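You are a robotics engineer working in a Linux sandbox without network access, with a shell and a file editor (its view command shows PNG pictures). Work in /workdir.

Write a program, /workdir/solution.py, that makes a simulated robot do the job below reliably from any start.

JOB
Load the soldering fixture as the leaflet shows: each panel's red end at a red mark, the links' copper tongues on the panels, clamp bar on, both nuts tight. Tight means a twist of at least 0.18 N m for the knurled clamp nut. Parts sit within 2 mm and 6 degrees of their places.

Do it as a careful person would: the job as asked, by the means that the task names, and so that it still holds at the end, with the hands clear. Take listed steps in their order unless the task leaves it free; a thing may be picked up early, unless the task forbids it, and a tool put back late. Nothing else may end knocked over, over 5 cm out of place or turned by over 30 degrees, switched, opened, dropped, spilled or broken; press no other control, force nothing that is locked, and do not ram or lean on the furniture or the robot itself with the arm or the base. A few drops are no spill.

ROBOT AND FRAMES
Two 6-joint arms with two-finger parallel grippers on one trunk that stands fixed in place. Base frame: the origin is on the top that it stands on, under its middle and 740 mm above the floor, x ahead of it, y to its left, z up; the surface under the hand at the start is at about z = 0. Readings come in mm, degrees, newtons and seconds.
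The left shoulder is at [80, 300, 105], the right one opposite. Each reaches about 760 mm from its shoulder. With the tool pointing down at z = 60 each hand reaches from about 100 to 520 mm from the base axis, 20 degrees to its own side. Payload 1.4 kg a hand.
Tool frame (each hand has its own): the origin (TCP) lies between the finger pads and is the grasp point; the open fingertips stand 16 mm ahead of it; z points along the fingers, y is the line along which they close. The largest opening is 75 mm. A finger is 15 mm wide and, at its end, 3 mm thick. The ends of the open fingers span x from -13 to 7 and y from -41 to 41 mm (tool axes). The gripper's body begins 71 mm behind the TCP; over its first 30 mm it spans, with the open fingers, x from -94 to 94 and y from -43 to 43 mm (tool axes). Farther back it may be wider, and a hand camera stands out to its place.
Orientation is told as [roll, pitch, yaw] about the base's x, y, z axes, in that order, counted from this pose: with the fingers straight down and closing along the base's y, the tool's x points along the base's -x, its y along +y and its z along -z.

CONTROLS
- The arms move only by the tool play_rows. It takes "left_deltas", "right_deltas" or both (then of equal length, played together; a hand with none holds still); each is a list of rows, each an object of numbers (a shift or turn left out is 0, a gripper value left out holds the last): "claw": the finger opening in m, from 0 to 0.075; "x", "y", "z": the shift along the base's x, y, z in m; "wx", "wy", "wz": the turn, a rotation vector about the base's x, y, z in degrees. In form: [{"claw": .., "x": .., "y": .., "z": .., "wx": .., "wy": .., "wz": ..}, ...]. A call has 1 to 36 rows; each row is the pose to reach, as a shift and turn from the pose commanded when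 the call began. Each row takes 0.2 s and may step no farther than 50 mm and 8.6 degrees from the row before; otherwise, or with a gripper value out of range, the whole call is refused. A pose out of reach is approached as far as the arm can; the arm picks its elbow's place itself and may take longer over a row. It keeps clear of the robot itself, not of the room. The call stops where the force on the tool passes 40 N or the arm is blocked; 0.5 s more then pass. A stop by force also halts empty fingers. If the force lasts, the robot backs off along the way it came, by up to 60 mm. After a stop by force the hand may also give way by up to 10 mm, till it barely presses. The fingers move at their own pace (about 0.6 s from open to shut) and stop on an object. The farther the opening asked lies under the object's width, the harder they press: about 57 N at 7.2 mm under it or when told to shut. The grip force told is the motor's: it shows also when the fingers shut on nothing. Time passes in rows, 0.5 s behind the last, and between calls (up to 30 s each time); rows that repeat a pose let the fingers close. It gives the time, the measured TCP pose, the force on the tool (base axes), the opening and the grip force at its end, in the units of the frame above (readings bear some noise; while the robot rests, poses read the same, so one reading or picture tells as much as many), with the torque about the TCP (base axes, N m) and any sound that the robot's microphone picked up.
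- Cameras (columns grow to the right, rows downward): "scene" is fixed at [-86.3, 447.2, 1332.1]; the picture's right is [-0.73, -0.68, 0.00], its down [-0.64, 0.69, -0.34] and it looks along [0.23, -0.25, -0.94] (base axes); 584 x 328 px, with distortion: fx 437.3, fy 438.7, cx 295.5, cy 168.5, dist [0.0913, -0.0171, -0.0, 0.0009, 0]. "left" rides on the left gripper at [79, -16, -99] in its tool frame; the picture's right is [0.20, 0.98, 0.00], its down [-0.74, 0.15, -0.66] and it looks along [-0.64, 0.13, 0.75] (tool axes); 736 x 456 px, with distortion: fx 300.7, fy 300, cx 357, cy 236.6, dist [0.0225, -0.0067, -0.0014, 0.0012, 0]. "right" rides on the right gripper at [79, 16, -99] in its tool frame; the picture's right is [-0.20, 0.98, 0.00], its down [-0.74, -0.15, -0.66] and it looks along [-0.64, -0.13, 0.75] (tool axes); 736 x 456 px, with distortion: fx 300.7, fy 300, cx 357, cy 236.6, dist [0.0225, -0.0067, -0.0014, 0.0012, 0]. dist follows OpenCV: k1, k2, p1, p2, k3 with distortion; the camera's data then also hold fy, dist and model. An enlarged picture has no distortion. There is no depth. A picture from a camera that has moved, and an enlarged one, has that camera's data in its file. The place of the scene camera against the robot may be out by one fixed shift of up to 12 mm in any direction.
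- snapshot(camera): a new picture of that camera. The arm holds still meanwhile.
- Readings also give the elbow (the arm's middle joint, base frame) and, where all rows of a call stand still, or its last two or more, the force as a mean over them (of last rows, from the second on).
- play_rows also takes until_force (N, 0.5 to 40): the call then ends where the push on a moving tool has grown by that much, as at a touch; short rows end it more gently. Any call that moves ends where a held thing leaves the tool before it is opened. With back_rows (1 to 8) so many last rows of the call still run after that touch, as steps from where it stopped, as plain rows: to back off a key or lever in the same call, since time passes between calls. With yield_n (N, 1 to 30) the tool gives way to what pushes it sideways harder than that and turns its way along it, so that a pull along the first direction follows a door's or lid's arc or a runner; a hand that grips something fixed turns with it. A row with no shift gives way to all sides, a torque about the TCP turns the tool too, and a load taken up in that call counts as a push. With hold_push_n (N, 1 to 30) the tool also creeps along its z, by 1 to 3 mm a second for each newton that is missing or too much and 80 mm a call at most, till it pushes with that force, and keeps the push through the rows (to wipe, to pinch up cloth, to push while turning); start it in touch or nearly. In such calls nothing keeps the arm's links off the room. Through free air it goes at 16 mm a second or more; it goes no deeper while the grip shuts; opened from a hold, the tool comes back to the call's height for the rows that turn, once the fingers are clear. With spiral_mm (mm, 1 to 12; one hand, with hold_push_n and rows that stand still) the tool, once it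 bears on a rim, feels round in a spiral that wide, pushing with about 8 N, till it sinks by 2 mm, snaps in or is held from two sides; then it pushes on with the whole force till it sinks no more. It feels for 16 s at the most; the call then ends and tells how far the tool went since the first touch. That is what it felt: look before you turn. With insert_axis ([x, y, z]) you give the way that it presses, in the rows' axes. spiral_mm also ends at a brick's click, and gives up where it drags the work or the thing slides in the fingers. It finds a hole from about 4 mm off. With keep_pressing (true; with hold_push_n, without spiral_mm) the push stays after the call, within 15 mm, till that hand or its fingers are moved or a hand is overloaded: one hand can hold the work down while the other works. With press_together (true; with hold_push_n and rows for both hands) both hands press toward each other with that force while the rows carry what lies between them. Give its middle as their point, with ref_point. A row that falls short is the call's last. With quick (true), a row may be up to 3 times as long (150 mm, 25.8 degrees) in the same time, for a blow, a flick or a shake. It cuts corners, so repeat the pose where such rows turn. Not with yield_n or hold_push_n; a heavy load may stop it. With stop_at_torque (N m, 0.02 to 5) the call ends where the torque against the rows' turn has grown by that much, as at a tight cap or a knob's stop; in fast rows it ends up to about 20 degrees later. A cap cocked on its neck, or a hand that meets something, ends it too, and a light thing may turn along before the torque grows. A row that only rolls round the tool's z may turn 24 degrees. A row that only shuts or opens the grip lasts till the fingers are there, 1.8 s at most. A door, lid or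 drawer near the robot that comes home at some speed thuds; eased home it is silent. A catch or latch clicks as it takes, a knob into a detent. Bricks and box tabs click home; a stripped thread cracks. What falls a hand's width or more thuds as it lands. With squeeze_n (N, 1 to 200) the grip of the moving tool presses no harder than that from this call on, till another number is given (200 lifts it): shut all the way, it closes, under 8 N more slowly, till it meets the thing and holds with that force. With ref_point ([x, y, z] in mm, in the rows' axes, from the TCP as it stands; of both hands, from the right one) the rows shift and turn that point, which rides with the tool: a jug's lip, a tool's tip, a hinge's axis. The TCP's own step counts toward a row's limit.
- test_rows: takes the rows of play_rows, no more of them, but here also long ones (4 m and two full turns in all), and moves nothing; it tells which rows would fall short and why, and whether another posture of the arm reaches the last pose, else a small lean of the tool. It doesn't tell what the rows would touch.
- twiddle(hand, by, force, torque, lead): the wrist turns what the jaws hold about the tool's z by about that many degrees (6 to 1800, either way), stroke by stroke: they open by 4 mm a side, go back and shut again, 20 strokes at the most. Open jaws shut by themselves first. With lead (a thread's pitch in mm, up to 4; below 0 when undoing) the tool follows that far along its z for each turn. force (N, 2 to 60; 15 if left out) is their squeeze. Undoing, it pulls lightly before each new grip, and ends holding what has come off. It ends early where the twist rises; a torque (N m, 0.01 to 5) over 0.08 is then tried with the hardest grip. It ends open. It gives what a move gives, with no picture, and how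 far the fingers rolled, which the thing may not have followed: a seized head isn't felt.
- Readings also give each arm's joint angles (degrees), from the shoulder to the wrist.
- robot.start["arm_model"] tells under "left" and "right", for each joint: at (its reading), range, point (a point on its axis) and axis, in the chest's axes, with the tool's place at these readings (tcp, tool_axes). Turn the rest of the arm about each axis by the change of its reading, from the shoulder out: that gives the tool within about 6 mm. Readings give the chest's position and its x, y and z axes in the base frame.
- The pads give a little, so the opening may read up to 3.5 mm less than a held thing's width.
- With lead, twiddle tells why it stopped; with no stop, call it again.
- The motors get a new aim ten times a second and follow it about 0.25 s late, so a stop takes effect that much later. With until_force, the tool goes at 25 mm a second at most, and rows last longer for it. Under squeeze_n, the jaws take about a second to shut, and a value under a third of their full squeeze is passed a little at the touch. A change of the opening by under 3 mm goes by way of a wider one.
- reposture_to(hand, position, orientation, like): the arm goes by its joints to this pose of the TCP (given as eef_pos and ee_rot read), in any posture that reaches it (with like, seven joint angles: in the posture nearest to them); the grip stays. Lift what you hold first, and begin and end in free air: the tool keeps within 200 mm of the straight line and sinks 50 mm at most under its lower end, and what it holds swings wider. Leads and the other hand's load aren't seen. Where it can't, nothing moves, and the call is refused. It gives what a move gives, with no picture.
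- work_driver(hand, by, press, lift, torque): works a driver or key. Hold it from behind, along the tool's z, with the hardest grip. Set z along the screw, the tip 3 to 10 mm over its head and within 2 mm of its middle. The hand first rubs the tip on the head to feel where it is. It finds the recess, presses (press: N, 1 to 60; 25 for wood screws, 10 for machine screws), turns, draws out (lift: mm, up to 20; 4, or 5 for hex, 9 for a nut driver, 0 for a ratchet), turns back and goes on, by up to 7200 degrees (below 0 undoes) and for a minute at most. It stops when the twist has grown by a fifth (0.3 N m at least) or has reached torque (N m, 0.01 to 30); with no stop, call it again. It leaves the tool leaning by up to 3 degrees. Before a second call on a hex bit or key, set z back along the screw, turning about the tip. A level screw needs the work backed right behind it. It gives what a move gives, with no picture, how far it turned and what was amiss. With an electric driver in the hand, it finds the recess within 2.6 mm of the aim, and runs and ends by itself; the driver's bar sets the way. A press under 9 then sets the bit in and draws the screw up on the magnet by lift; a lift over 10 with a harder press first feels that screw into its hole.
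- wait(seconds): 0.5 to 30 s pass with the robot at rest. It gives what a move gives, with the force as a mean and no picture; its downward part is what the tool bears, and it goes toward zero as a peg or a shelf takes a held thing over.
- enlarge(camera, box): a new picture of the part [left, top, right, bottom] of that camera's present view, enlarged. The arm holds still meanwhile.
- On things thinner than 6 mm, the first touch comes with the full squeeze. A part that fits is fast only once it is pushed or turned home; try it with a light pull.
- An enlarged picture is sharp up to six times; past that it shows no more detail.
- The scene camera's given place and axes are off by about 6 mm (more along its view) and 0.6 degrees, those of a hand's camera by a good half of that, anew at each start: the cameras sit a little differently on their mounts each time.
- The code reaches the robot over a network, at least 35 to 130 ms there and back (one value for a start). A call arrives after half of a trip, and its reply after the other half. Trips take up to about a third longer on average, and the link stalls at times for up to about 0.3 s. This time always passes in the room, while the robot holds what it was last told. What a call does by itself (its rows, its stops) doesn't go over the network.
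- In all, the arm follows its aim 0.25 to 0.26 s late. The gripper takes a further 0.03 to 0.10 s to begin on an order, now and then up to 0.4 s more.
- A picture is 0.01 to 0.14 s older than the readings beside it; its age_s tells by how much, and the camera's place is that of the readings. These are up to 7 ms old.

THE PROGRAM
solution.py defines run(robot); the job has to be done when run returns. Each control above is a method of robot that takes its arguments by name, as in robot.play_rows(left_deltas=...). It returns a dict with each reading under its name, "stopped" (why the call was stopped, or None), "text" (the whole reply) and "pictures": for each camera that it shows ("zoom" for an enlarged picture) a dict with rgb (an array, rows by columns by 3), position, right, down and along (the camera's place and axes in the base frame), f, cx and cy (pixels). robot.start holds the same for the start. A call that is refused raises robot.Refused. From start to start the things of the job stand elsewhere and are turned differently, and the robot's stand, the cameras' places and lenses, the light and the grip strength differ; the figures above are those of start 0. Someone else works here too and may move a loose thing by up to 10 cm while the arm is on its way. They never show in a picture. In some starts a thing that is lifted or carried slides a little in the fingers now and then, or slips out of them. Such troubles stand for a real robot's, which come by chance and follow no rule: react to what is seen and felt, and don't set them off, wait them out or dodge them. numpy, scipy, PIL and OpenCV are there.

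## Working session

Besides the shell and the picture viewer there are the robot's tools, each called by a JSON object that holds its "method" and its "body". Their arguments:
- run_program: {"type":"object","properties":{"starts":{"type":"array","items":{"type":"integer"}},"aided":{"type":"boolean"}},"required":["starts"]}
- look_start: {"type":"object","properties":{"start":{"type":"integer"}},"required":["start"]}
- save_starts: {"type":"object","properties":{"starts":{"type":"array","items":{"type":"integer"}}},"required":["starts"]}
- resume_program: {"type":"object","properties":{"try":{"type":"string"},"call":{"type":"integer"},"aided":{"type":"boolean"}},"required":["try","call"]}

Start 0 reads:
time_s: 0.0
left_eef_pos: [397.3, 296.2, 116.9]
left_ee_rot: [-0.3, 0.7, 0.0]
left_force: [0.5, -0.3, 0.6]
left_wrist_torque: [0.03, -0.04, 0.0]
left_grip_width: 75.0
left_finger_force: 0.0
left_joint angles: [0.4, 25.2, 0.0, 75.7, 79.8, 89.7, 0.4]
left_elbow: [191.9, 299.1, 344.0]
right_eef_pos: [396.9, -296.6, 122.1]
right_ee_rot: [0.3, 1.4, 0.1]
right_force: [0.3, -0.3, -0.2]
right_wrist_torque: [0.02, -0.01, -0.02]
right_grip_width: 75.0
right_finger_force: 0.1
right_joint angles: [0.4, 25.9, 0.0, 73.6, 82.0, 89.7, 0.3]
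right_elbow: [194.9, -298.9, 343.0]
chest position: [0.1, 0.0, 105.0]
chest axes: [[1.0, 0.0, 0.0], [0.0, 1.0, 0.0], [0.0, 0.0, 1.0]]
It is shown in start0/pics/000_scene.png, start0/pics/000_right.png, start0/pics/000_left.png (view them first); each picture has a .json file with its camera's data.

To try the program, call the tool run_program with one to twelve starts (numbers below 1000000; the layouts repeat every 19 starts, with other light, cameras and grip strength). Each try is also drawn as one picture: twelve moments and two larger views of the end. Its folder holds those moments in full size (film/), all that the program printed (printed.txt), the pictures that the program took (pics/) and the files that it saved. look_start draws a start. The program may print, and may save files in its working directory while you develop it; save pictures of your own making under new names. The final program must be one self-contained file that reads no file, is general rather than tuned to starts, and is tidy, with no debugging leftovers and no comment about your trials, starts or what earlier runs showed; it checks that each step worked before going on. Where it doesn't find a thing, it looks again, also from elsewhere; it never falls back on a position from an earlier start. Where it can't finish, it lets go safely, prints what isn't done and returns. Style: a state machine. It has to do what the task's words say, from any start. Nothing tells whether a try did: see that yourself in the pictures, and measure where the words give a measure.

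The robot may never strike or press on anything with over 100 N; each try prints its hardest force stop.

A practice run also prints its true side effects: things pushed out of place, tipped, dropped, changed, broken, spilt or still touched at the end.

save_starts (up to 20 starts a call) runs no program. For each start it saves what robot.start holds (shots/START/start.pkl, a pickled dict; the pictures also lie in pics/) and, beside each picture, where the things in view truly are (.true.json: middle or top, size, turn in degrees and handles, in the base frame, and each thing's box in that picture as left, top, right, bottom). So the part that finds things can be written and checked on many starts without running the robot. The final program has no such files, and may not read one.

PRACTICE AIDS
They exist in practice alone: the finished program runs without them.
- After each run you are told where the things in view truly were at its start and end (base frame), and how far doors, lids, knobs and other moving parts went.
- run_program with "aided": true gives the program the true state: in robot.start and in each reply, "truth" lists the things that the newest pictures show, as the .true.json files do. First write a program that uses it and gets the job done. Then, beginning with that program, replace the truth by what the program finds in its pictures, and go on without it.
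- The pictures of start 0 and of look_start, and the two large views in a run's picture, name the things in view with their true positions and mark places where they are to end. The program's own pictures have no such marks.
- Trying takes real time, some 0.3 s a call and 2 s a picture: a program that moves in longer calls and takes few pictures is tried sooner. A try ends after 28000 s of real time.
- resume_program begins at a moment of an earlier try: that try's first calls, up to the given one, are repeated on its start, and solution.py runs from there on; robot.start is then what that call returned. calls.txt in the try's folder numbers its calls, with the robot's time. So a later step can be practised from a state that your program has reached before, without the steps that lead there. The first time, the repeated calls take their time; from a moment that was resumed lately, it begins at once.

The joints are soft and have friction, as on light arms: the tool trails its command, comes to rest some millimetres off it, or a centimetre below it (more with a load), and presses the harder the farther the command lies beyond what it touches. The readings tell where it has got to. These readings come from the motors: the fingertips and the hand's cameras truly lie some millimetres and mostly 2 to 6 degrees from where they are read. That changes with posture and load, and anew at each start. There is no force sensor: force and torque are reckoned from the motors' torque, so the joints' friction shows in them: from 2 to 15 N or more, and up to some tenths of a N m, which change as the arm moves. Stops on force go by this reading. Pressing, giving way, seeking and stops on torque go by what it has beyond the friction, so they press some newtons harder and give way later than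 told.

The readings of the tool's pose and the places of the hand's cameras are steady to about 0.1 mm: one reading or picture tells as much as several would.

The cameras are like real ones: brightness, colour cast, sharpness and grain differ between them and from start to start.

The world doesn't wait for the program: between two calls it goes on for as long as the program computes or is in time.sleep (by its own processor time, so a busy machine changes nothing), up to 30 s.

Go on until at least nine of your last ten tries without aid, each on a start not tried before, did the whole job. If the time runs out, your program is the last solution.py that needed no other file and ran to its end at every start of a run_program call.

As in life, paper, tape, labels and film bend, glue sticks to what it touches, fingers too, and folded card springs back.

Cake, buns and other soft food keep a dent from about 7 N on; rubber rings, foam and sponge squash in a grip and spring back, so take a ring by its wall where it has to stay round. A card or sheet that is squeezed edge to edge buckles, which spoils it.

```bash
cd /workdir; ls -laR . | head -50; cat start0/pics/*.json; nproc; free -g; python3 -V
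```

```text
.:
total 16
drwxr-xr-x  4 agent agent 4096 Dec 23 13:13 .
drwxr-xr-x 22 root  root  4096 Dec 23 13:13 ..
drwxr-xr-x  2 agent agent 4096 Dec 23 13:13 pics
drwxr-xr-x  3 agent agent 4096 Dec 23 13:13 start0

./pics:
total 8
drwxr-xr-x 2 agent agent 4096 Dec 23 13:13 .
drwxr-xr-x 4 agent agent 4096 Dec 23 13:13 ..

./start0:
total 12
drwxr-xr-x 3 agent agent 4096 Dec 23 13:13 .
drwxr-xr-x 4 agent agent 4096 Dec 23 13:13 ..
drwxr-xr-x 2 agent agent 4096 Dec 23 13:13 pics

./start0/pics:
total 1104
drwxr-xr-x 2 agent agent   4096 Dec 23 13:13 .
drwxr-xr-x 3 agent agent   4096 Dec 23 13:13 ..
-rw-r--r-- 1 agent agent    275 Jan  1  1970 000_left.json
-rw-r--r-- 1 agent agent 385245 Jan  1  1970 000_left.png
-rw-r--r-- 1 agent agent    276 Jan  1  1970 000_right.json
-rw-r--r-- 1 agent agent 439404 Jan  1  1970 000_right.png
-rw-r--r-- 1 agent agent    272 Jan  1  1970 000_scene.json
-rw-r--r-- 1 agent agent 276416 Jan  1  1970 000_scene.png
{"position": [319.9, 280.7, 218.0], "right": [-0.2035, 0.9791, -0.0033], "down": [0.7459, 0.1572, 0.6472], "along": [0.6342, 0.1292, -0.7623], "f": 300.7, "cx": 357.0, "cy": 236.6, "fy": 300.0, "dist": [0.0225, -0.0067, -0.0014, 0.0012, 0], "model": "radial", "age_s": 0.101}{"position": [320.5, -280.7, 223.1], "right": [0.2002, 0.9798, 0.0006], "down": [0.7548, -0.1547, 0.6374], "along": [0.6246, -0.1271, -0.7705], "f": 300.7, "cx": 357.0, "cy": 236.6, "fy": 300.0, "dist": [0.0225, -0.0067, -0.0014, 0.0012, 0], "model": "radial", "age_s": 0.106}{"position": [-86.3, 447.2, 1332.1], "right": [-0.7331, -0.6801, 0.0], "down": [-0.6395, 0.6894, -0.3403], "along": [0.2314, -0.2495, -0.9403], "f": 437.3, "cx": 295.5, "cy": 168.5, "fy": 438.7, "dist": [0.0913, -0.0171, -0.0, 0.0009, 0], "model": "radial", "age_s": 0.11}2
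               total        used        free      shared  buff/cache   available
Mem:               3           0           3           0           0           3
Swap:              0           0           0
Python 3.13.15
```

View /workdir/start0/pics/000_scene.png

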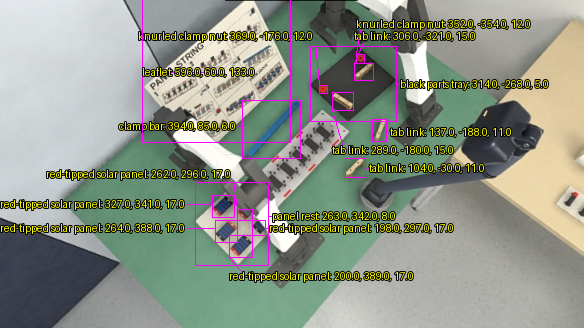

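View /workdir/start0/pics/000_right.png

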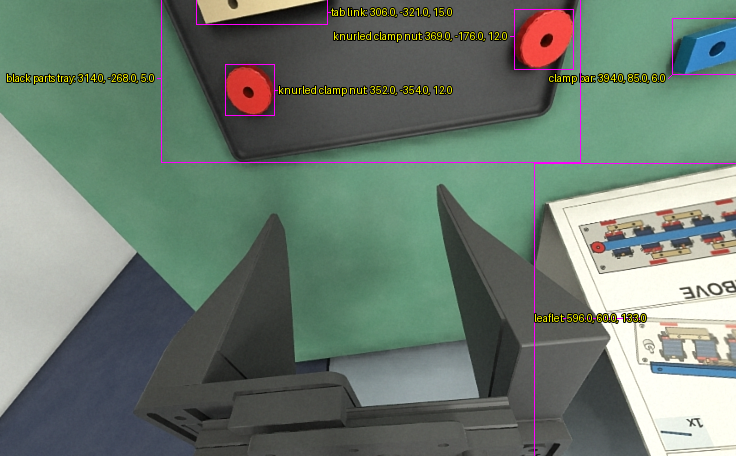

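View /workdir/start0/pics/000_left.png

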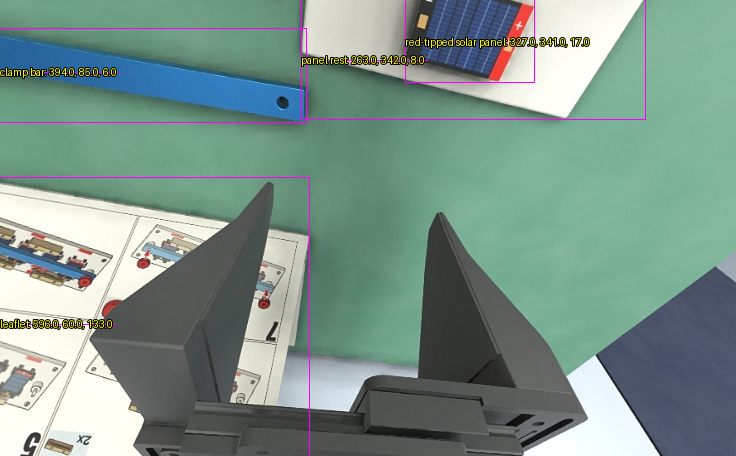

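{"method": "save_starts", "body": {"starts": [0,1,2,3,4,5,6,7,8,9,10,11,12,13,14,15,16,17,18]}}

```text
shots/0: start.pkl, pics/000_scene.true.json, pics/000_right.true.json, pics/000_left.true.json
shots/1: start.pkl, pics/000_scene.true.json, pics/000_right.true.json, pics/000_left.true.json
shots/2: start.pkl, pics/000_scene.true.json, pics/000_right.true.json, pics/000_left.true.json
shots/3: start.pkl, pics/000_scene.true.json, pics/000_right.true.json, pics/000_left.true.json
shots/4: start.pkl, pics/000_scene.true.json, pics/000_right.true.json, pics/000_left.true.json
shots/5: start.pkl, pics/000_scene.true.json, pics/000_right.true.json, pics/000_left.true.json
shots/6: start.pkl, pics/000_scene.true.json, pics/000_right.true.json, pics/000_left.true.json
shots/7: start.pkl, pics/000_scene.true.json, pics/000_right.true.json, pics/000_left.true.json
shots/8: start.pkl, pics/000_scene.true.json, pics/000_right.true.json, pics/000_left.true.json
shots/9: start.pkl, pics/000_scene.true.json, pics/000_right.true.json, pics/000_left.true.json
shots/10: start.pkl, pics/000_scene.true.json, pics/000_right.true.json, pics/000_left.true.json
shots/11: start.pkl, pics/000_scene.true.json, pics/000_right.true.json, pics/000_left.true.json
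shots/12: start.pkl, pics/000_scene.true.json, pics/000_right.true.json, pics/000_left.true.json
shots/13: start.pkl, pics/000_scene.true.json, pics/000_right.true.json, pics/000_left.true.json
shots/14: start.pkl, pics/000_scene.true.json, pics/000_right.true.json, pics/000_left.true.json
shots/15: start.pkl, pics/000_scene.true.json, pics/000_right.true.json, pics/000_left.true.json
shots/16: start.pkl, pics/000_scene.true.json, pics/000_right.true.json, pics/000_left.true.json
shots/17: start.pkl, pics/000_scene.true.json, pics/000_right.true.json, pics/000_left.true.json
shots/18: start.pkl, pics/000_scene.true.json, pics/000_right.true.json, pics/000_left.true.json
```

{"method": "look_start", "body": {"start": 1}}

```text
time_s: 0.0
left_eef_pos: [396.6, 296.7, 116.4]
left_ee_rot: [-0.2, 0.9, 0.0]
left_force: [1.0, 0.5, -0.7]
left_wrist_torque: [0.0, 0.02, 0.0]
left_grip_width: 75.0
left_finger_force: 0.1
left_joint angles: [0.4, 25.2, 0.0, 75.8, 79.8, 89.8, 0.4]
left_elbow: [192.0, 299.0, 344.0]
right_eef_pos: [396.8, -297.0, 121.6]
right_ee_rot: [0.1, 1.5, -0.1]
right_force: [-0.1, -0.1, -0.2]
right_wrist_torque: [0.03, 0.01, -0.04]
right_grip_width: 75.0
right_finger_force: 0.0
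right_joint angles: [0.4, 25.9, 0.0, 73.7, 81.9, 89.8, 0.5]
right_elbow: [195.0, -298.9, 342.0]
chest position: [0.2, 0.0, 105.0]
chest axes: [[1.0, 0.0, 0.0], [0.0, 1.0, 0.0], [0.0, 0.0, 1.0]]
pictures: runs/002_start1/pics/000_scene.png, runs/002_start1/pics/000_right.png, runs/002_start1/pics/000_left.png
```

```bash
cd /workdir; ls shots/0 shots/0/pics; cat shots/0/pics/000_scene.true.json; echo; cat shots/0/pics/000_left.true.json; python3 -c "
import pickle,pprint
d=pickle.load(open('shots/0/start.pkl','rb'))
for k,v in d.items():
    if k=='pictures':
        for c,p in v.items():
            print(c,{a:(b if a!='rgb' else b.shape) for a,b in p.items()})
    else: pprint.pprint((k,v),width=200)
"; pip list 2>/dev/null
```

```text
shots/0:
pics
start.pkl

shots/0/pics:
000_left.json
000_left.png
000_left.true.json
000_right.json
000_right.png
000_right.true.json
000_scene.json
000_scene.png
000_scene.true.json
{"time_s": 0.0, "things": [{"name": "red-tipped solar panel", "centre": [200.0, 389.0, 17.0], "size": [58.0, 36.0, 3.0], "yaw": -91.0, "tilt": 0, "foot_top_z": [15.0, 18.0], "box": [229, 235, 252, 257]}, {"name": "red-tipped solar panel", "centre": [198.0, 297.0, 17.0], "size": [58.0, 36.0, 3.0], "yaw": 89.0, "tilt": 0, "foot_top_z": [15.0, 18.0], "box": [252, 220, 265, 235]}, {"name": "red-tipped solar panel", "centre": [264.0, 388.0, 17.0], "size": [58.0, 36.0, 3.0], "yaw": 89.0, "tilt": 0, "foot_top_z": [15.0, 18.0], "box": [215, 220, 237, 242]}, {"name": "red-tipped solar panel", "centre": [262.0, 296.0, 17.0], "size": [58.0, 36.0, 3.0], "yaw": -91.0, "tilt": 0, "foot_top_z": [15.0, 18.0], "box": [237, 209, 252, 220]}, {"name": "red-tipped solar panel", "centre": [327.0, 341.0, 17.0], "size": [58.0, 36.0, 3.0], "yaw": -91.0, "tilt": 0, "foot_top_z": [15.0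, 18.0], "box": [212, 195, 234, 217]}, {"name": "tab link", "centre": [104.0, -30.0, 11.0], "size": [72.0, 23.0, 22.0], "yaw": -92.0, "tilt": 0, "foot_top_z": [0.0, 22.0], "box": [345, 158, 365, 177]}, {"name": "tab link", "centre": [137.0, -188.0, 11.0], "size": [72.0, 23.0, 22.0], "yaw": 110.0, "tilt": 0, "foot_top_z": [0.0, 22.0], "box": [372, 119, 386, 141]}, {"name": "tab link", "centre": [289.0, -180.0, 15.0], "size": [72.0, 23.0, 22.0], "yaw": -174.0, "tilt": 0, "foot_top_z": [4.0, 26.0], "box": [332, 92, 353, 110]}, {"name": "tab link", "centre": [306.0, -321.0, 15.0], "size": [72.0, 23.0, 22.0], "yaw": -95.0, "tilt": 0, "foot_top_z": [4.0, 26.0], "box": [354, 63, 373, 80]}, {"name": "clamp bar", "centre": [394.0, 85.0, 6.0], "size": [344.0, 20.0, 12.0], "yaw": 93.0, "tilt": 0, "foot_top_z": [0.0, 12.0], "box": [242, 100, 300, 158]}, {"name": "knurled clamp nut", "centre": [369.0, -176.0, 12.0], "size": [28.0, 28.0, 15.0], "yaw": 41.0, "tilt": 0, "foot_top_z": [4.0, 19.0], "box": [319, 85, 327, 93]}, {"name": "knurled clamp nut", "centre": [352.0, -354.0, 12.0], "size": [28.0, 28.0, 15.0], "yaw": 58.0, "tilt": 0, "foot_top_z": [4.0, 19.0], "box": [356, 54, 364, 63]}, {"name": "black parts tray", "centre": [314.0, -268.0, 5.0], "size": [230.0, 190.0, 10.0], "yaw": -95.0, "tilt": 0, "foot_top_z": [0.0, 10.0], "box": [310, 46, 396, 121]}, {"name": "panel rest", "centre": [263.0, 342.0, 8.0], "size": [180.0, 190.0, 15.0], "yaw": -91.0, "tilt": 0, "foot_top_z": [0.0, 15.0], "box": [195, 182, 268, 265]}, {"name": "leaflet", "centre": [596.0, 60.0, 133.0], "size": [420.0, 193.0, 265.0], "yaw": -90.0, "tilt": 0, "foot_top_z": [0.0, 265.0], "box": [142, -1, 290, 142]}]}
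{"time_s": 0.0, "things": [{"name": "red-tipped solar panel", "centre": [200.0, 389.0, 17.0], "size": [58.0, 36.0, 3.0], "yaw": -91.0, "tilt": 0, "foot_top_z": [15.0, 18.0]}, {"name": "red-tipped solar panel", "centre": [198.0, 297.0, 17.0], "size": [58.0, 36.0, 3.0], "yaw": 89.0, "tilt": 0, "foot_top_z": [15.0, 18.0]}, {"name": "red-tipped solar panel", "centre": [264.0, 388.0, 17.0], "size": [58.0, 36.0, 3.0], "yaw": 89.0, "tilt": 0, "foot_top_z": [15.0, 18.0]}, {"name": "red-tipped solar panel", "centre": [262.0, 296.0, 17.0], "size": [58.0, 36.0, 3.0], "yaw": -91.0, "tilt": 0, "foot_top_z": [15.0, 18.0]}, {"name": "red-tipped solar panel", "centre": [327.0, 341.0, 17.0], "size": [58.0, 36.0, 3.0], "yaw": -91.0, "tilt": 0, "foot_top_z": [15.0, 18.0], "box": [405, -2, 534, 82]}, {"name": "tab link", "centre": [104.0, -30.0, 11.0], "size": [72.0, 23.0, 22.0], "yaw": -92.0, "tilt": 0, "foot_top_z": [0.0, 22.0]}, {"name": "tab link", "centre": [137.0, -188.0, 11.0], "size": [72.0, 23.0, 22.0], "yaw": 110.0, "tilt": 0, "foot_top_z": [0.0, 22.0]}, {"name": "tab link", "centre": [289.0, -180.0, 15.0], "size": [72.0, 23.0, 22.0], "yaw": -174.0, "tilt": 0, "foot_top_z": [4.0, 26.0]}, {"name": "tab link", "centre": [306.0, -321.0, 15.0], "size": [72.0, 23.0, 22.0], "yaw": -95.0, "tilt": 0, "foot_top_z": [4.0, 26.0]}, {"name": "clamp bar", "centre": [394.0, 85.0, 6.0], "size": [344.0, 20.0, 12.0], "yaw": 93.0, "tilt": 0, "foot_top_z": [0.0, 12.0], "box": [-28, 28, 306, 122]}, {"name": "knurled clamp nut", "centre": [369.0, -176.0, 12.0], "size": [28.0, 28.0, 15.0], "yaw": 41.0, "tilt": 0, "foot_top_z": [4.0, 19.0]}, {"name": "knurled clamp nut", "centre": [352.0, -354.0, 12.0], "size": [28.0, 28.0, 15.0], "yaw": 58.0, "tilt": 0, "foot_top_z": [4.0, 19.0]}, {"name": "black parts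 tray", "centre": [314.0, -268.0, 5.0], "size": [230.0, 190.0, 10.0], "yaw": -95.0, "tilt": 0, "foot_top_z": [0.0, 10.0]}, {"name": "panel rest", "centre": [263.0, 342.0, 8.0], "size": [180.0, 190.0, 15.0], "yaw": -91.0, "tilt": 0, "foot_top_z": [0.0, 15.0], "box": [301, -3, 645, 119]}, {"name": "leaflet", "centre": [596.0, 60.0, 133.0], "size": [420.0, 193.0, 265.0], "yaw": -90.0, "tilt": 0, "foot_top_z": [0.0, 265.0], "box": [-28, 177, 309, 472]}]}('stopped', None)
('text',
 'time_s: 0.0\n'
 'left_eef_pos: [397.3, 296.2, 116.9]\n'
 'left_ee_rot: [-0.3, 0.7, 0.0]\n'
 'left_force: [0.5, -0.3, 0.6]\n'
 'left_wrist_torque: [0.03, -0.04, 0.0]\n'
 'left_grip_width: 75.0\n'
 'left_finger_force: 0.0\n'
 'left_joint angles: [0.4, 25.2, 0.0, 75.7, 79.8, 89.7, 0.4]\n'
 'left_elbow: [191.9, 299.1, 344.0]\n'
 'right_eef_pos: [396.9, -296.6, 122.1]\n'
 'right_ee_rot: [0.3, 1.4, 0.1]\n'
 'right_force: [0.3, -0.3, -0.2]\n'
 'right_wrist_torque: [0.02, -0.01, -0.02]\n'
 'right_grip_width: 75.0\n'
 'right_finger_force: 0.1\n'
 'right_joint angles: [0.4, 25.9, 0.0, 73.6, 82.0, 89.7, 0.3]\n'
 'right_elbow: [194.9, -298.9, 343.0]\n'
 'chest position: [0.1, 0.0, 105.0]\n'
 'chest axes: [[1.0, 0.0, 0.0], [0.0, 1.0, 0.0], [0.0, 0.0, 1.0]]')
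('time_s', 0.0)
('left_eef_pos', [397.3, 296.2, 116.9])
('left_ee_rot', [-0.3, 0.7, 0.0])
('left_force', [0.5, -0.3, 0.6])
('left_wrist_torque', [0.03, -0.04, 0.0])
('left_grip_width', 75.0)
('left_finger_force', 0.0)
('left_joint angles', [0.4, 25.2, 0.0, 75.7, 79.8, 89.7, 0.4])
('left_elbow', [191.9, 299.1, 344.0])
('right_eef_pos', [396.9, -296.6, 122.1])
('right_ee_rot', [0.3, 1.4, 0.1])
('right_force', [0.3, -0.3, -0.2])
('right_wrist_torque', [0.02, -0.01, -0.02])
('right_grip_width', 75.0)
('right_finger_force', 0.1)
('right_joint angles', [0.4, 25.9, 0.0, 73.6, 82.0, 89.7, 0.3])
('right_elbow', [194.9, -298.9, 343.0])
('chest position', [0.1, 0.0, 105.0])
('chest axes', [[1.0, 0.0, 0.0], [0.0, 1.0, 0.0], [0.0, 0.0, 1.0]])
scene {'position': array([ -86.3,  447.2, 1332.1]), 'right': array([-0.7331, -0.6801,  0.    ]), 'down': array([-0.6395,  0.6894, -0.3403]), 'along': array([ 0.2314, -0.2495, -0.9403]), 'f': 437.3, 'cx': 295.5, 'cy': 168.5, 'fy': 438.7, 'dist': array([ 0.0913, -0.0171, -0.    ,  0.0009,  0.    ]), 'model': 'radial', 'age_s': 0.11, 'rgb': (328, 584, 3)}
right {'position': array([ 320.5, -280.7,  223.1]), 'right': array([2.002e-01, 9.798e-01, 6.000e-04]), 'down': array([ 0.7548, -0.1547,  0.6374]), 'along': array([ 0.6246, -0.1271, -0.7705]), 'f': 300.7, 'cx': 357.0, 'cy': 236.6, 'fy': 300.0, 'dist': array([ 0.0225, -0.0067, -0.0014,  0.0012,  0.    ]), 'model': 'radial', 'age_s': 0.106, 'rgb': (456, 736, 3)}
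left {'position': array([319.9, 280.7, 218. ]), 'right': array([-0.2035,  0.9791, -0.0033]), 'down': array([0.7459, 0.1572, 0.6472]), 'along': array([ 0.6342,  0.1292, -0.7623]), 'f': 300.7, 'cx': 357.0, 'cy': 236.6, 'fy': 300.0, 'dist': array([ 0.0225, -0.0067, -0.0014,  0.0012,  0.    ]), 'model': 'radial', 'age_s': 0.101, 'rgb': (456, 736, 3)}
('arm_model',
 {'left': {'at': [0.42, 25.18, 0.0, 75.69, 79.82, 89.66, 0.39],
           'axis': [[0.0, 0.0, -1.0], [0.0074, 1.0, 0.0], [0.0, 0.0, 0.0], [0.0074, 1.0, 0.0], [0.0074, 1.0, 0.0], [0.9999, -0.0074, -0.0119], [0.012, 0.0058, 0.9999]],
           'point': [[60.0, 300.0, -40.9], [80.0, 299.8, 0.0], [80.0, 299.8, 0.0], [192.3, 299.0, 239.0], [444.2, 297.1, 251.7], [482.8, 296.9, 177.3], [442.9, 297.0, 142.4]],
           'range': [[-148.0, 173.0], [-88.0, 118.0], [0.0, 0.0], [2.0, 175.0], [-88.0, 88.0], [2.0, 178.0], [-118.0, 118.0]],
           'slides': [False, False, False, False, False, False, False],
           'tcp': [397.3, 296.2, 12.0],
           'tool_axes': [[-0.9999, 0.0006, 0.012], [0.0005, 1.0, -0.0058], [-0.012, -0.0058, -0.9999]]},
  'right': {'at': [0.41, 25.9, 0.0, 73.57, 81.96, 89.66, 0.3],
            'axis': [[0.0, 0.0, 1.0], [-0.0072, 1.0, 0.0], [0.0, 0.0, 0.0], [-0.0072, 1.0, 0.0], [-0.0072, 1.0, 0.0], [-0.9997, -0.0072, 0.0249], [-0.0249, 0.0058, -0.9997]],
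            'point': [[60.0, -300.0, -40.9], [80.0, -299.8, 0.0], [80.0, -299.8, 0.0], [195.3, -299.0, 237.5], [446.8, -297.2, 256.4], [484.5, -297.0, 181.5], [444.1, -297.0, 147.1]],
            'range': [[-148.0, 173.0], [-88.0, 118.0], [0.0, 0.0], [2.0, 175.0], [-88.0, 88.0], [2.0, 178.0], [-118.0, 118.0]],
            'slides': [False, False, False, False, False, False, False],
            'tcp': [396.9, -296.4, 17.3],
            'tool_axes': [[-0.9997, -0.0019, 0.0249], [-0.0018, 1.0, 0.0058], [-0.0249, 0.0058, -0.9997]]}})
```

```bash
cd /workdir; mkdir -p view; python3 -c "
import pickle,cv2,numpy as np
ims=[]
for s in range(19):
    d=pickle.load(open(f'shots/{s}/start.pkl','rb'))
    im=d['pictures']['scene']['rgb'][:,:,::-1].copy()
    cv2.putText(im,str(s),(5,20),0,0.7,(0,0,255),2)
    ims.append(im); print(s,im.shape,d['pictures']['scene']['position'],d['pictures']['scene']['along'],d['pictures']['scene']['f'],d['pictures']['left']['f'],d['pictures']['left']['rgb'].shape)
ims.append(ims[0]*0)
cv2.imwrite('view/all_a.png',np.vstack([np.hstack(ims[i:i+3]) for i in range(0,9,3)]))
cv2.imwrite('view/all_b.png',np.vstack([np.hstack(ims[i:i+3]) for i in range(9,18,3)]))
cv2.imwrite('view/s0.png',cv2.resize(ims[0],None,fx=3,fy=3,interpolation=cv2.INTER_CUBIC))
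"
```

```text
0 (328, 584, 3) [ -86.3  447.2 1332.1] [ 0.2314 -0.2495 -0.9403] 437.3 300.7 (456, 736, 3)
1 (328, 584, 3) [  -2.4 -239.7 1106.3] [ 0.1531  0.0671 -0.9859] 340.4 300.7 (456, 736, 3)
2 (328, 584, 3) [ -56.  -990.1  663.3] [ 0.2443  0.7546 -0.609 ] 348.0 300.7 (456, 736, 3)
3 (328, 584, 3) [-191.   355.   872.7] [ 0.3935 -0.4869 -0.7798] 371.7 300.7 (456, 736, 3)
4 (328, 584, 3) [ -83.   -75.5 1070.9] [ 0.2735  0.0362 -0.9612] 375.7 300.7 (456, 736, 3)
5 (328, 584, 3) [-116.4 -349.6 1378.2] [ 0.1913  0.1853 -0.9639] 396.4 300.7 (456, 736, 3)
6 (328, 584, 3) [-155.5   43.9 1455.8] [ 0.209   0.0822 -0.9745] 437.3 300.7 (456, 736, 3)
7 (328, 584, 3) [-161.9 -151.9 1424.8] [ 0.2676 -0.0089 -0.9635] 437.3 300.7 (456, 736, 3)
8 (328, 584, 3) [-166.6  -43.4 1092.5] [ 0.3188 -0.1421 -0.9371] 334.0 300.7 (456, 736, 3)
9 (328, 584, 3) [ -84.4 -227.3 1045.6] [ 0.2252  0.1295 -0.9657] 317.4 300.7 (456, 736, 3)
10 (328, 584, 3) [  33.5 -375.6 1147.7] [ 0.0781  0.1704 -0.9823] 256.7 300.7 (456, 736, 3)
11 (328, 584, 3) [-136.7  168.1 1395.5] [ 0.1693 -0.2408 -0.9557] 417.6 300.7 (456, 736, 3)
12 (328, 584, 3) [ -91.6 -251.5 1037. ] [ 0.2153  0.1655 -0.9624] 286.0 300.7 (456, 736, 3)
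13 (328, 584, 3) [ -24.9 -175.1 1066.7] [ 0.1813  0.1348 -0.9741] 292.5 300.7 (456, 736, 3)
14 (328, 584, 3) [-1.1000e+00 -1.6690e+02  1.1385e+03] [ 0.1867  0.001  -0.9824] 437.3 300.7 (456, 736, 3)
15 (328, 584, 3) [-2.0000e-01 -1.2900e+01  1.0542e+03] [ 0.1533  0.042  -0.9873] 354.8 300.7 (456, 736, 3)
16 (328, 584, 3) [ -91.4 -483.2 1416.1] [ 0.1594  0.2168 -0.9631] 360.6 300.7 (456, 736, 3)
17 (328, 584, 3) [   3.5 1075.1  450.4] [ 0.1957 -0.9483 -0.2499] 437.3 300.7 (456, 736, 3)
18 (328, 584, 3) [-474.2  790.   847.2] [ 0.5392 -0.6096 -0.581 ] 437.3 300.7 (456, 736, 3)
```

View /workdir/view/all_a.png

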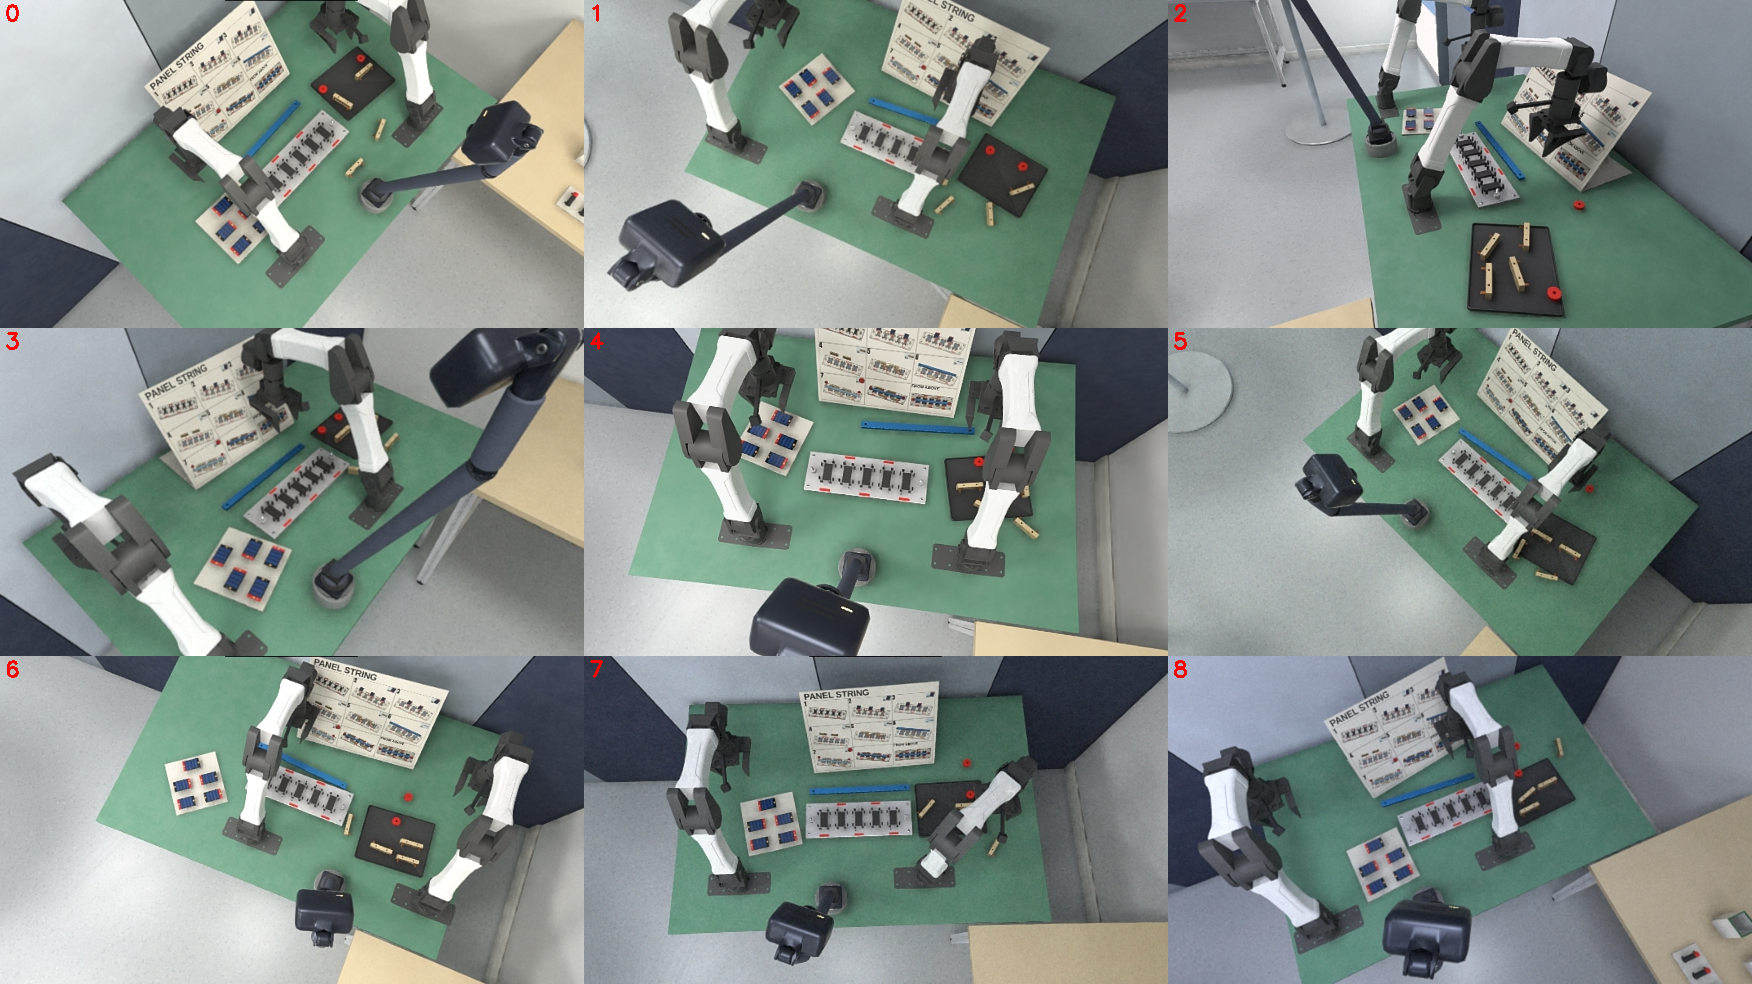

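View /workdir/view/all_b.png

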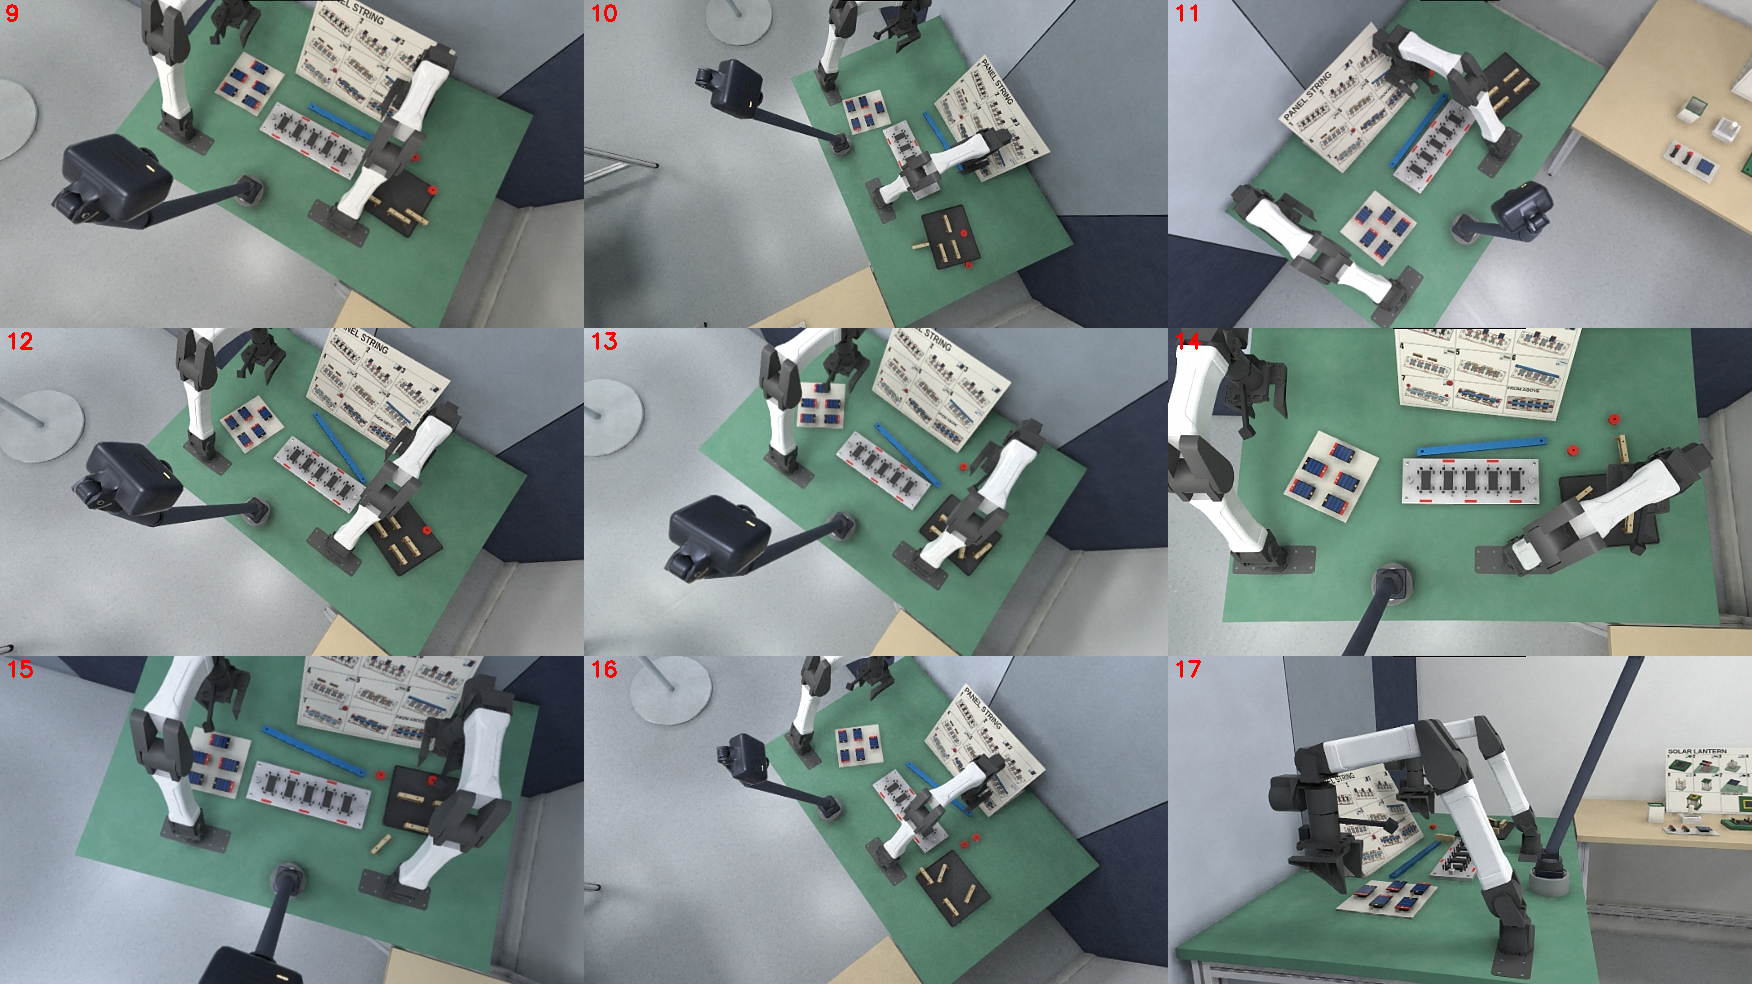

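View /workdir/view/s0.png

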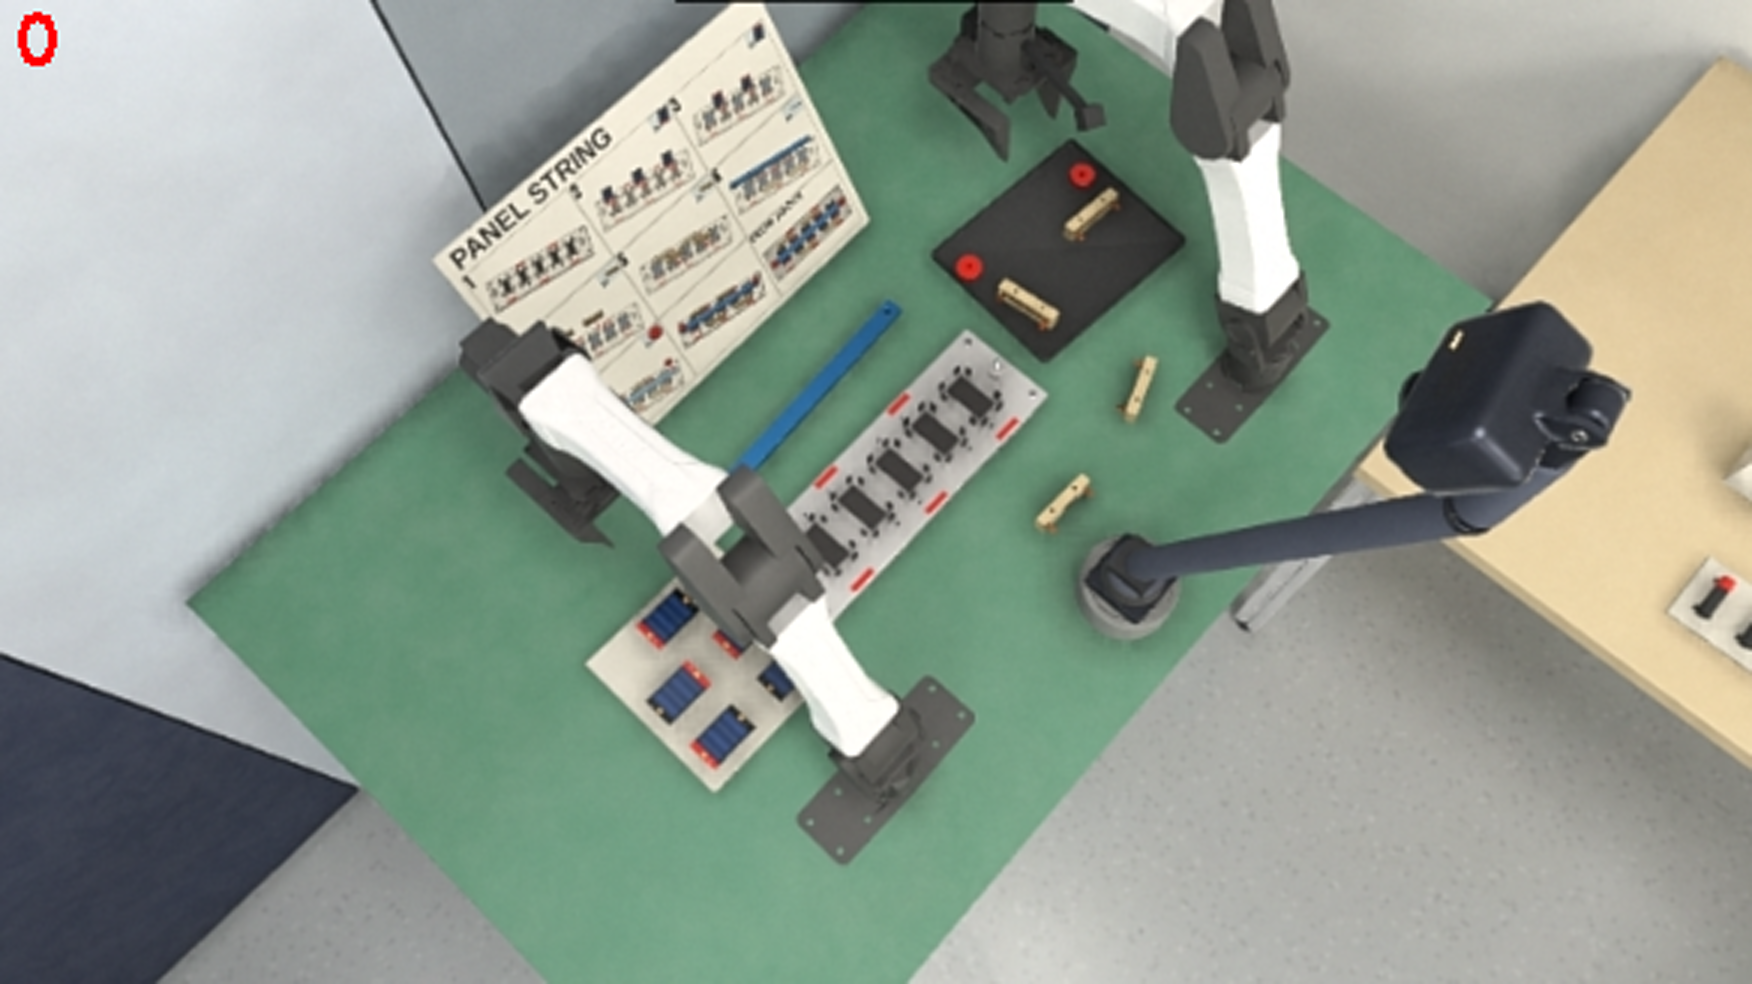

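```bash
cd /workdir; python3 -c "
import json,pickle
for s in range(19):
    T={}
    for c in ['scene','left','right']:
        for t in json.load(open(f'shots/{s}/pics/000_{c}.true.json'))['things']:
            T[(t['name'],tuple(t['centre']))]=t
    d=pickle.load(open(f'shots/{s}/start.pkl','rb'))
    o=f'{s}: '
    for (n,c),t in T.items():
        if 'solar' in n: continue
        o+=f\"{n.split()[-1]}({c[0]:.0f},{c[1]:.0f},{c[2]:.0f};{t['yaw']:.0f}{'' if t['tilt']==0 else ' T%d'%t['tilt']}) \"
    print(o, [round(v) for v in d['left_eef_pos']],[round(v) for v in d['right_eef_pos']],d['right_ee_rot'])
"
cat > solution.py <<'E'
import pickle
def run(robot):
    robot.enlarge(camera='scene', box=[210,15,365,125])
    for b in ([212,35,292,80],[280,30,360,75],[215,60,295,105],[280,55,360,100],[218,80,298,125],[280,75,360,120]):
        robot.enlarge(camera='scene', box=b)
    robot.enlarge(camera='scene', box=[215,120,335,190])
    robot.enlarge(camera='scene', box=[135,130,235,205])
    print(robot.start.get('truth'))
E
```

```text
0: link(104,-30,11;-92) link(137,-188,11;110) link(289,-180,15;-174) link(306,-321,15;-95) bar(394,85,6;93) nut(369,-176,12;41) nut(352,-354,12;58) tray(314,-268,5;-95) rest(263,342,8;-91) leaflet(596,60,133;-90)  [397, 296, 117] [397, -297, 122] [0.3, 1.4, 0.1]
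1: link(147,-410,11;-25) link(182,-554,11;24) link(245,-376,12;-178 T3) link(298,-609,15;135) bar(390,-213,6;-86) nut(374,-476,12;-72) nut(365,-590,12;-99) leaflet(569,-253,133;-95) rest(341,138,8;-116) tray(316,-542,5;-99)  [397, 297, 116] [397, -297, 122] [0.1, 1.5, -0.1]
2: link(178,-498,15;-141) link(140,-581,15;-112) link(269,-498,15;-117) link(213,-587,15;82) bar(359,-120,6;-88) nut(455,-442,8;-168) nut(260,-652,12;-76 T3) leaflet(559,-170,133;-82) rest(188,127,8;-103) tray(213,-554,5;-112)  [396, 296, 118] [398, -296, 122] [0.3, 1.2, 0.0]
3: link(165,-367,11;27) link(151,-534,11;-88) link(295,-462,15;-90) bar(379,-169,6;88) nut(365,-433,12;103) nut(361,-523,12;-23) leaflet(581,-210,133;-94) tray(297,-515,5;-90) rest(210,94,8;-73)  [397, 296, 117] [397, -297, 122] [0.2, 1.4, 0.2]
4: link(215,-342,15;67) link(172,-453,11;54) link(265,-289,15;-79) link(293,-437,15;-173) bar(438,-122,6;93) nut(347,-311,12;155) nut(397,-397,10;118 T36) rest(353,308,8;-106) tray(277,-341,5;-79) leaflet(586,-20,133;-91)  [394, 297, 116] [398, -297, 121] [0.2, 1.1, 0.2]
5: link(163,-348,16;13) link(162,-465,11;120) link(246,-369,15;-77) link(270,-472,15;-77) bar(366,-56,6;-83) nut(320,-307,12;164 T4) nut(498,-381,8;45) rest(304,252,8;-102) tray(260,-420,5;-77) leaflet(578,-43,133;-94)  [397, 297, 117] [397, -297, 122] [0.2, 1.5, -0.1]
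6: link(183,-114,15;90) link(169,-206,15;-85) link(214,9,11;7) link(224,-202,15;-85) bar(352,237,6;-95) nut(283,-131,12;-49) nut(380,-141,8;17) leaflet(559,92,133;-85) tray(222,-149,5;-85) rest(159,552,8;-52)  [398, 296, 105] [398, -298, 122] [-0.5, 1.3, 0.2]
7: link(228,-411,15;-65) link(153,-540,11;-34) link(293,-316,15;137) link(290,-454,15;-88) bar(368,-95,6;-89) nut(451,-470,8;179) nut(334,-471,12;-103) tray(291,-401,5;-88) rest(259,205,8;-78)  [393, 297, 117] [216, -513, 121] [-0.5, 0.3, -0.1]
8: link(153,-440,15;-87) link(332,-650,11;162) link(202,-457,15;-72) link(214,-542,15;-87) bar(372,-149,6;-94) nut(297,-468,12;126 T4) nut(403,-515,8;-14) leaflet(555,-147,133;-79) tray(214,-489,5;-87) rest(186,87,8;-86)  [396, 297, 117] [397, -296, 122] [0.2, 1.4, 0.1]
9: link(177,-347,15;-94) link(169,-452,15;-94) link(283,-337,15;-9) link(204,-501,16;86) bar(368,-188,6;90) nut(377,-415,8;28) nut(303,-510,12;-5 T6) rest(337,211,8;-91) leaflet(540,-123,133;-93) tray(230,-404,5;-94)  [396, 297, 117] [398, -296, 122] [0.3, 1.2, 0.1]
10: link(136,-537,11;168) link(202,-603,15;-99) link(273,-508,15;-99) link(256,-612,15;-99) bar(435,-185,6;95) nut(323,-572,12;178) nut(280,-688,9;-121 T20) leaflet(586,-199,133;-87) tray(267,-560,5;-99) rest(172,102,8;-97)  [397, 296, 117] [396, -297, 123] [0.3, 1.7, 0.0]
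11: link(154,-449,15;-102) link(131,-552,15;-102) link(208,-460,15;-102) link(185,-564,15;-102) bar(348,-202,6;91) nut(319,-412,9;-129 T20) nut(451,-407,8;-14) leaflet(559,-131,133;-92) rest(249,159,8;-92) tray(199,-513,5;-102)  [398, 296, 117] [397, -297, 122] [0.3, 1.5, 0.0]
12: link(218,-378,15;-111) link(180,-477,15;-111) link(269,-398,15;-111) link(231,-497,15;-111) bar(396,-84,6;-110) nut(369,-285,8;164) nut(315,-512,12;37 T3) rest(268,248,8;-106) tray(253,-448,5;-111) leaflet(591,-58,133;-90)  [393, 297, 118] [396, -297, 122] [0.1, 1.5, 0.1]
13: link(182,-292,15;-96) link(228,-439,15;165) link(237,-298,15;-96) link(198,-389,15;22) bar(364,-28,6;80) nut(449,-226,8;75) nut(433,-350,8;-1) rest(330,361,8;-55) tray(234,-351,5;-96) leaflet(589,29,133;-92)  [397, 296, 118] [393, -296, 124] [0.3, 2.1, 0.1]
14: link(127,-494,15;-85) link(166,-586,15;171) link(217,-472,15;-52) link(347,-582,11;-174) bar(356,-219,6;-84) nut(345,-459,8;-7) nut(430,-570,8;51) tray(189,-542,5;-85) rest(276,171,8;-115)  [397, 296, 119] [170, -538, 124] [-0.8, 0.1, -0.1]
15: link(252,-321,15;91) link(171,-235,11;-31) link(326,-282,15;-88) link(329,-387,15;-88) bar(396,31,6;80) nut(376,-183,8;-44) nut(398,-333,12;-2) tray(329,-334,5;-88) rest(283,310,8;-88) leaflet(576,-100,133;-86)  [393, 297, 119] [397, -296, 122] [0.2, 1.3, 0.0]
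16: link(146,-439,16;-90) link(149,-585,15;-90) link(208,-472,15;31) link(244,-593,15;26) bar(414,-186,6;102) nut(404,-436,8;158) nut(349,-431,8;-50) rest(262,168,8;-118) leaflet(596,-190,133;-90) tray(207,-532,5;-90)  [397, 297, 117] [397, -297, 122] [0.2, 1.5, -0.1]
17: link(221,-495,15;-17) link(178,-585,15;-96) link(365,-377,11;-14) link(242,-620,15;136) bar(400,-163,6;-97) nut(322,-476,12;73) nut(450,-521,8;173) leaflet(569,-205,133;-96) rest(382,131,8;-94) tray(240,-538,5;-96)  [396, 297, 117] [396, -297, 122] [0.1, 1.6, -0.1]
18: link(248,-243,15;-104) link(223,-346,15;-104) link(302,-257,15;-104) link(292,-380,15;16) bar(424,27,6;-95) nut(449,-236,8;103) nut(359,-385,12;88 T4) rest(340,341,8;-64) tray(291,-309,5;-104) leaflet(589,-10,133;-92)  [398, 297, 116] [397, -296, 122] [0.3, 1.5, 0.0]
```

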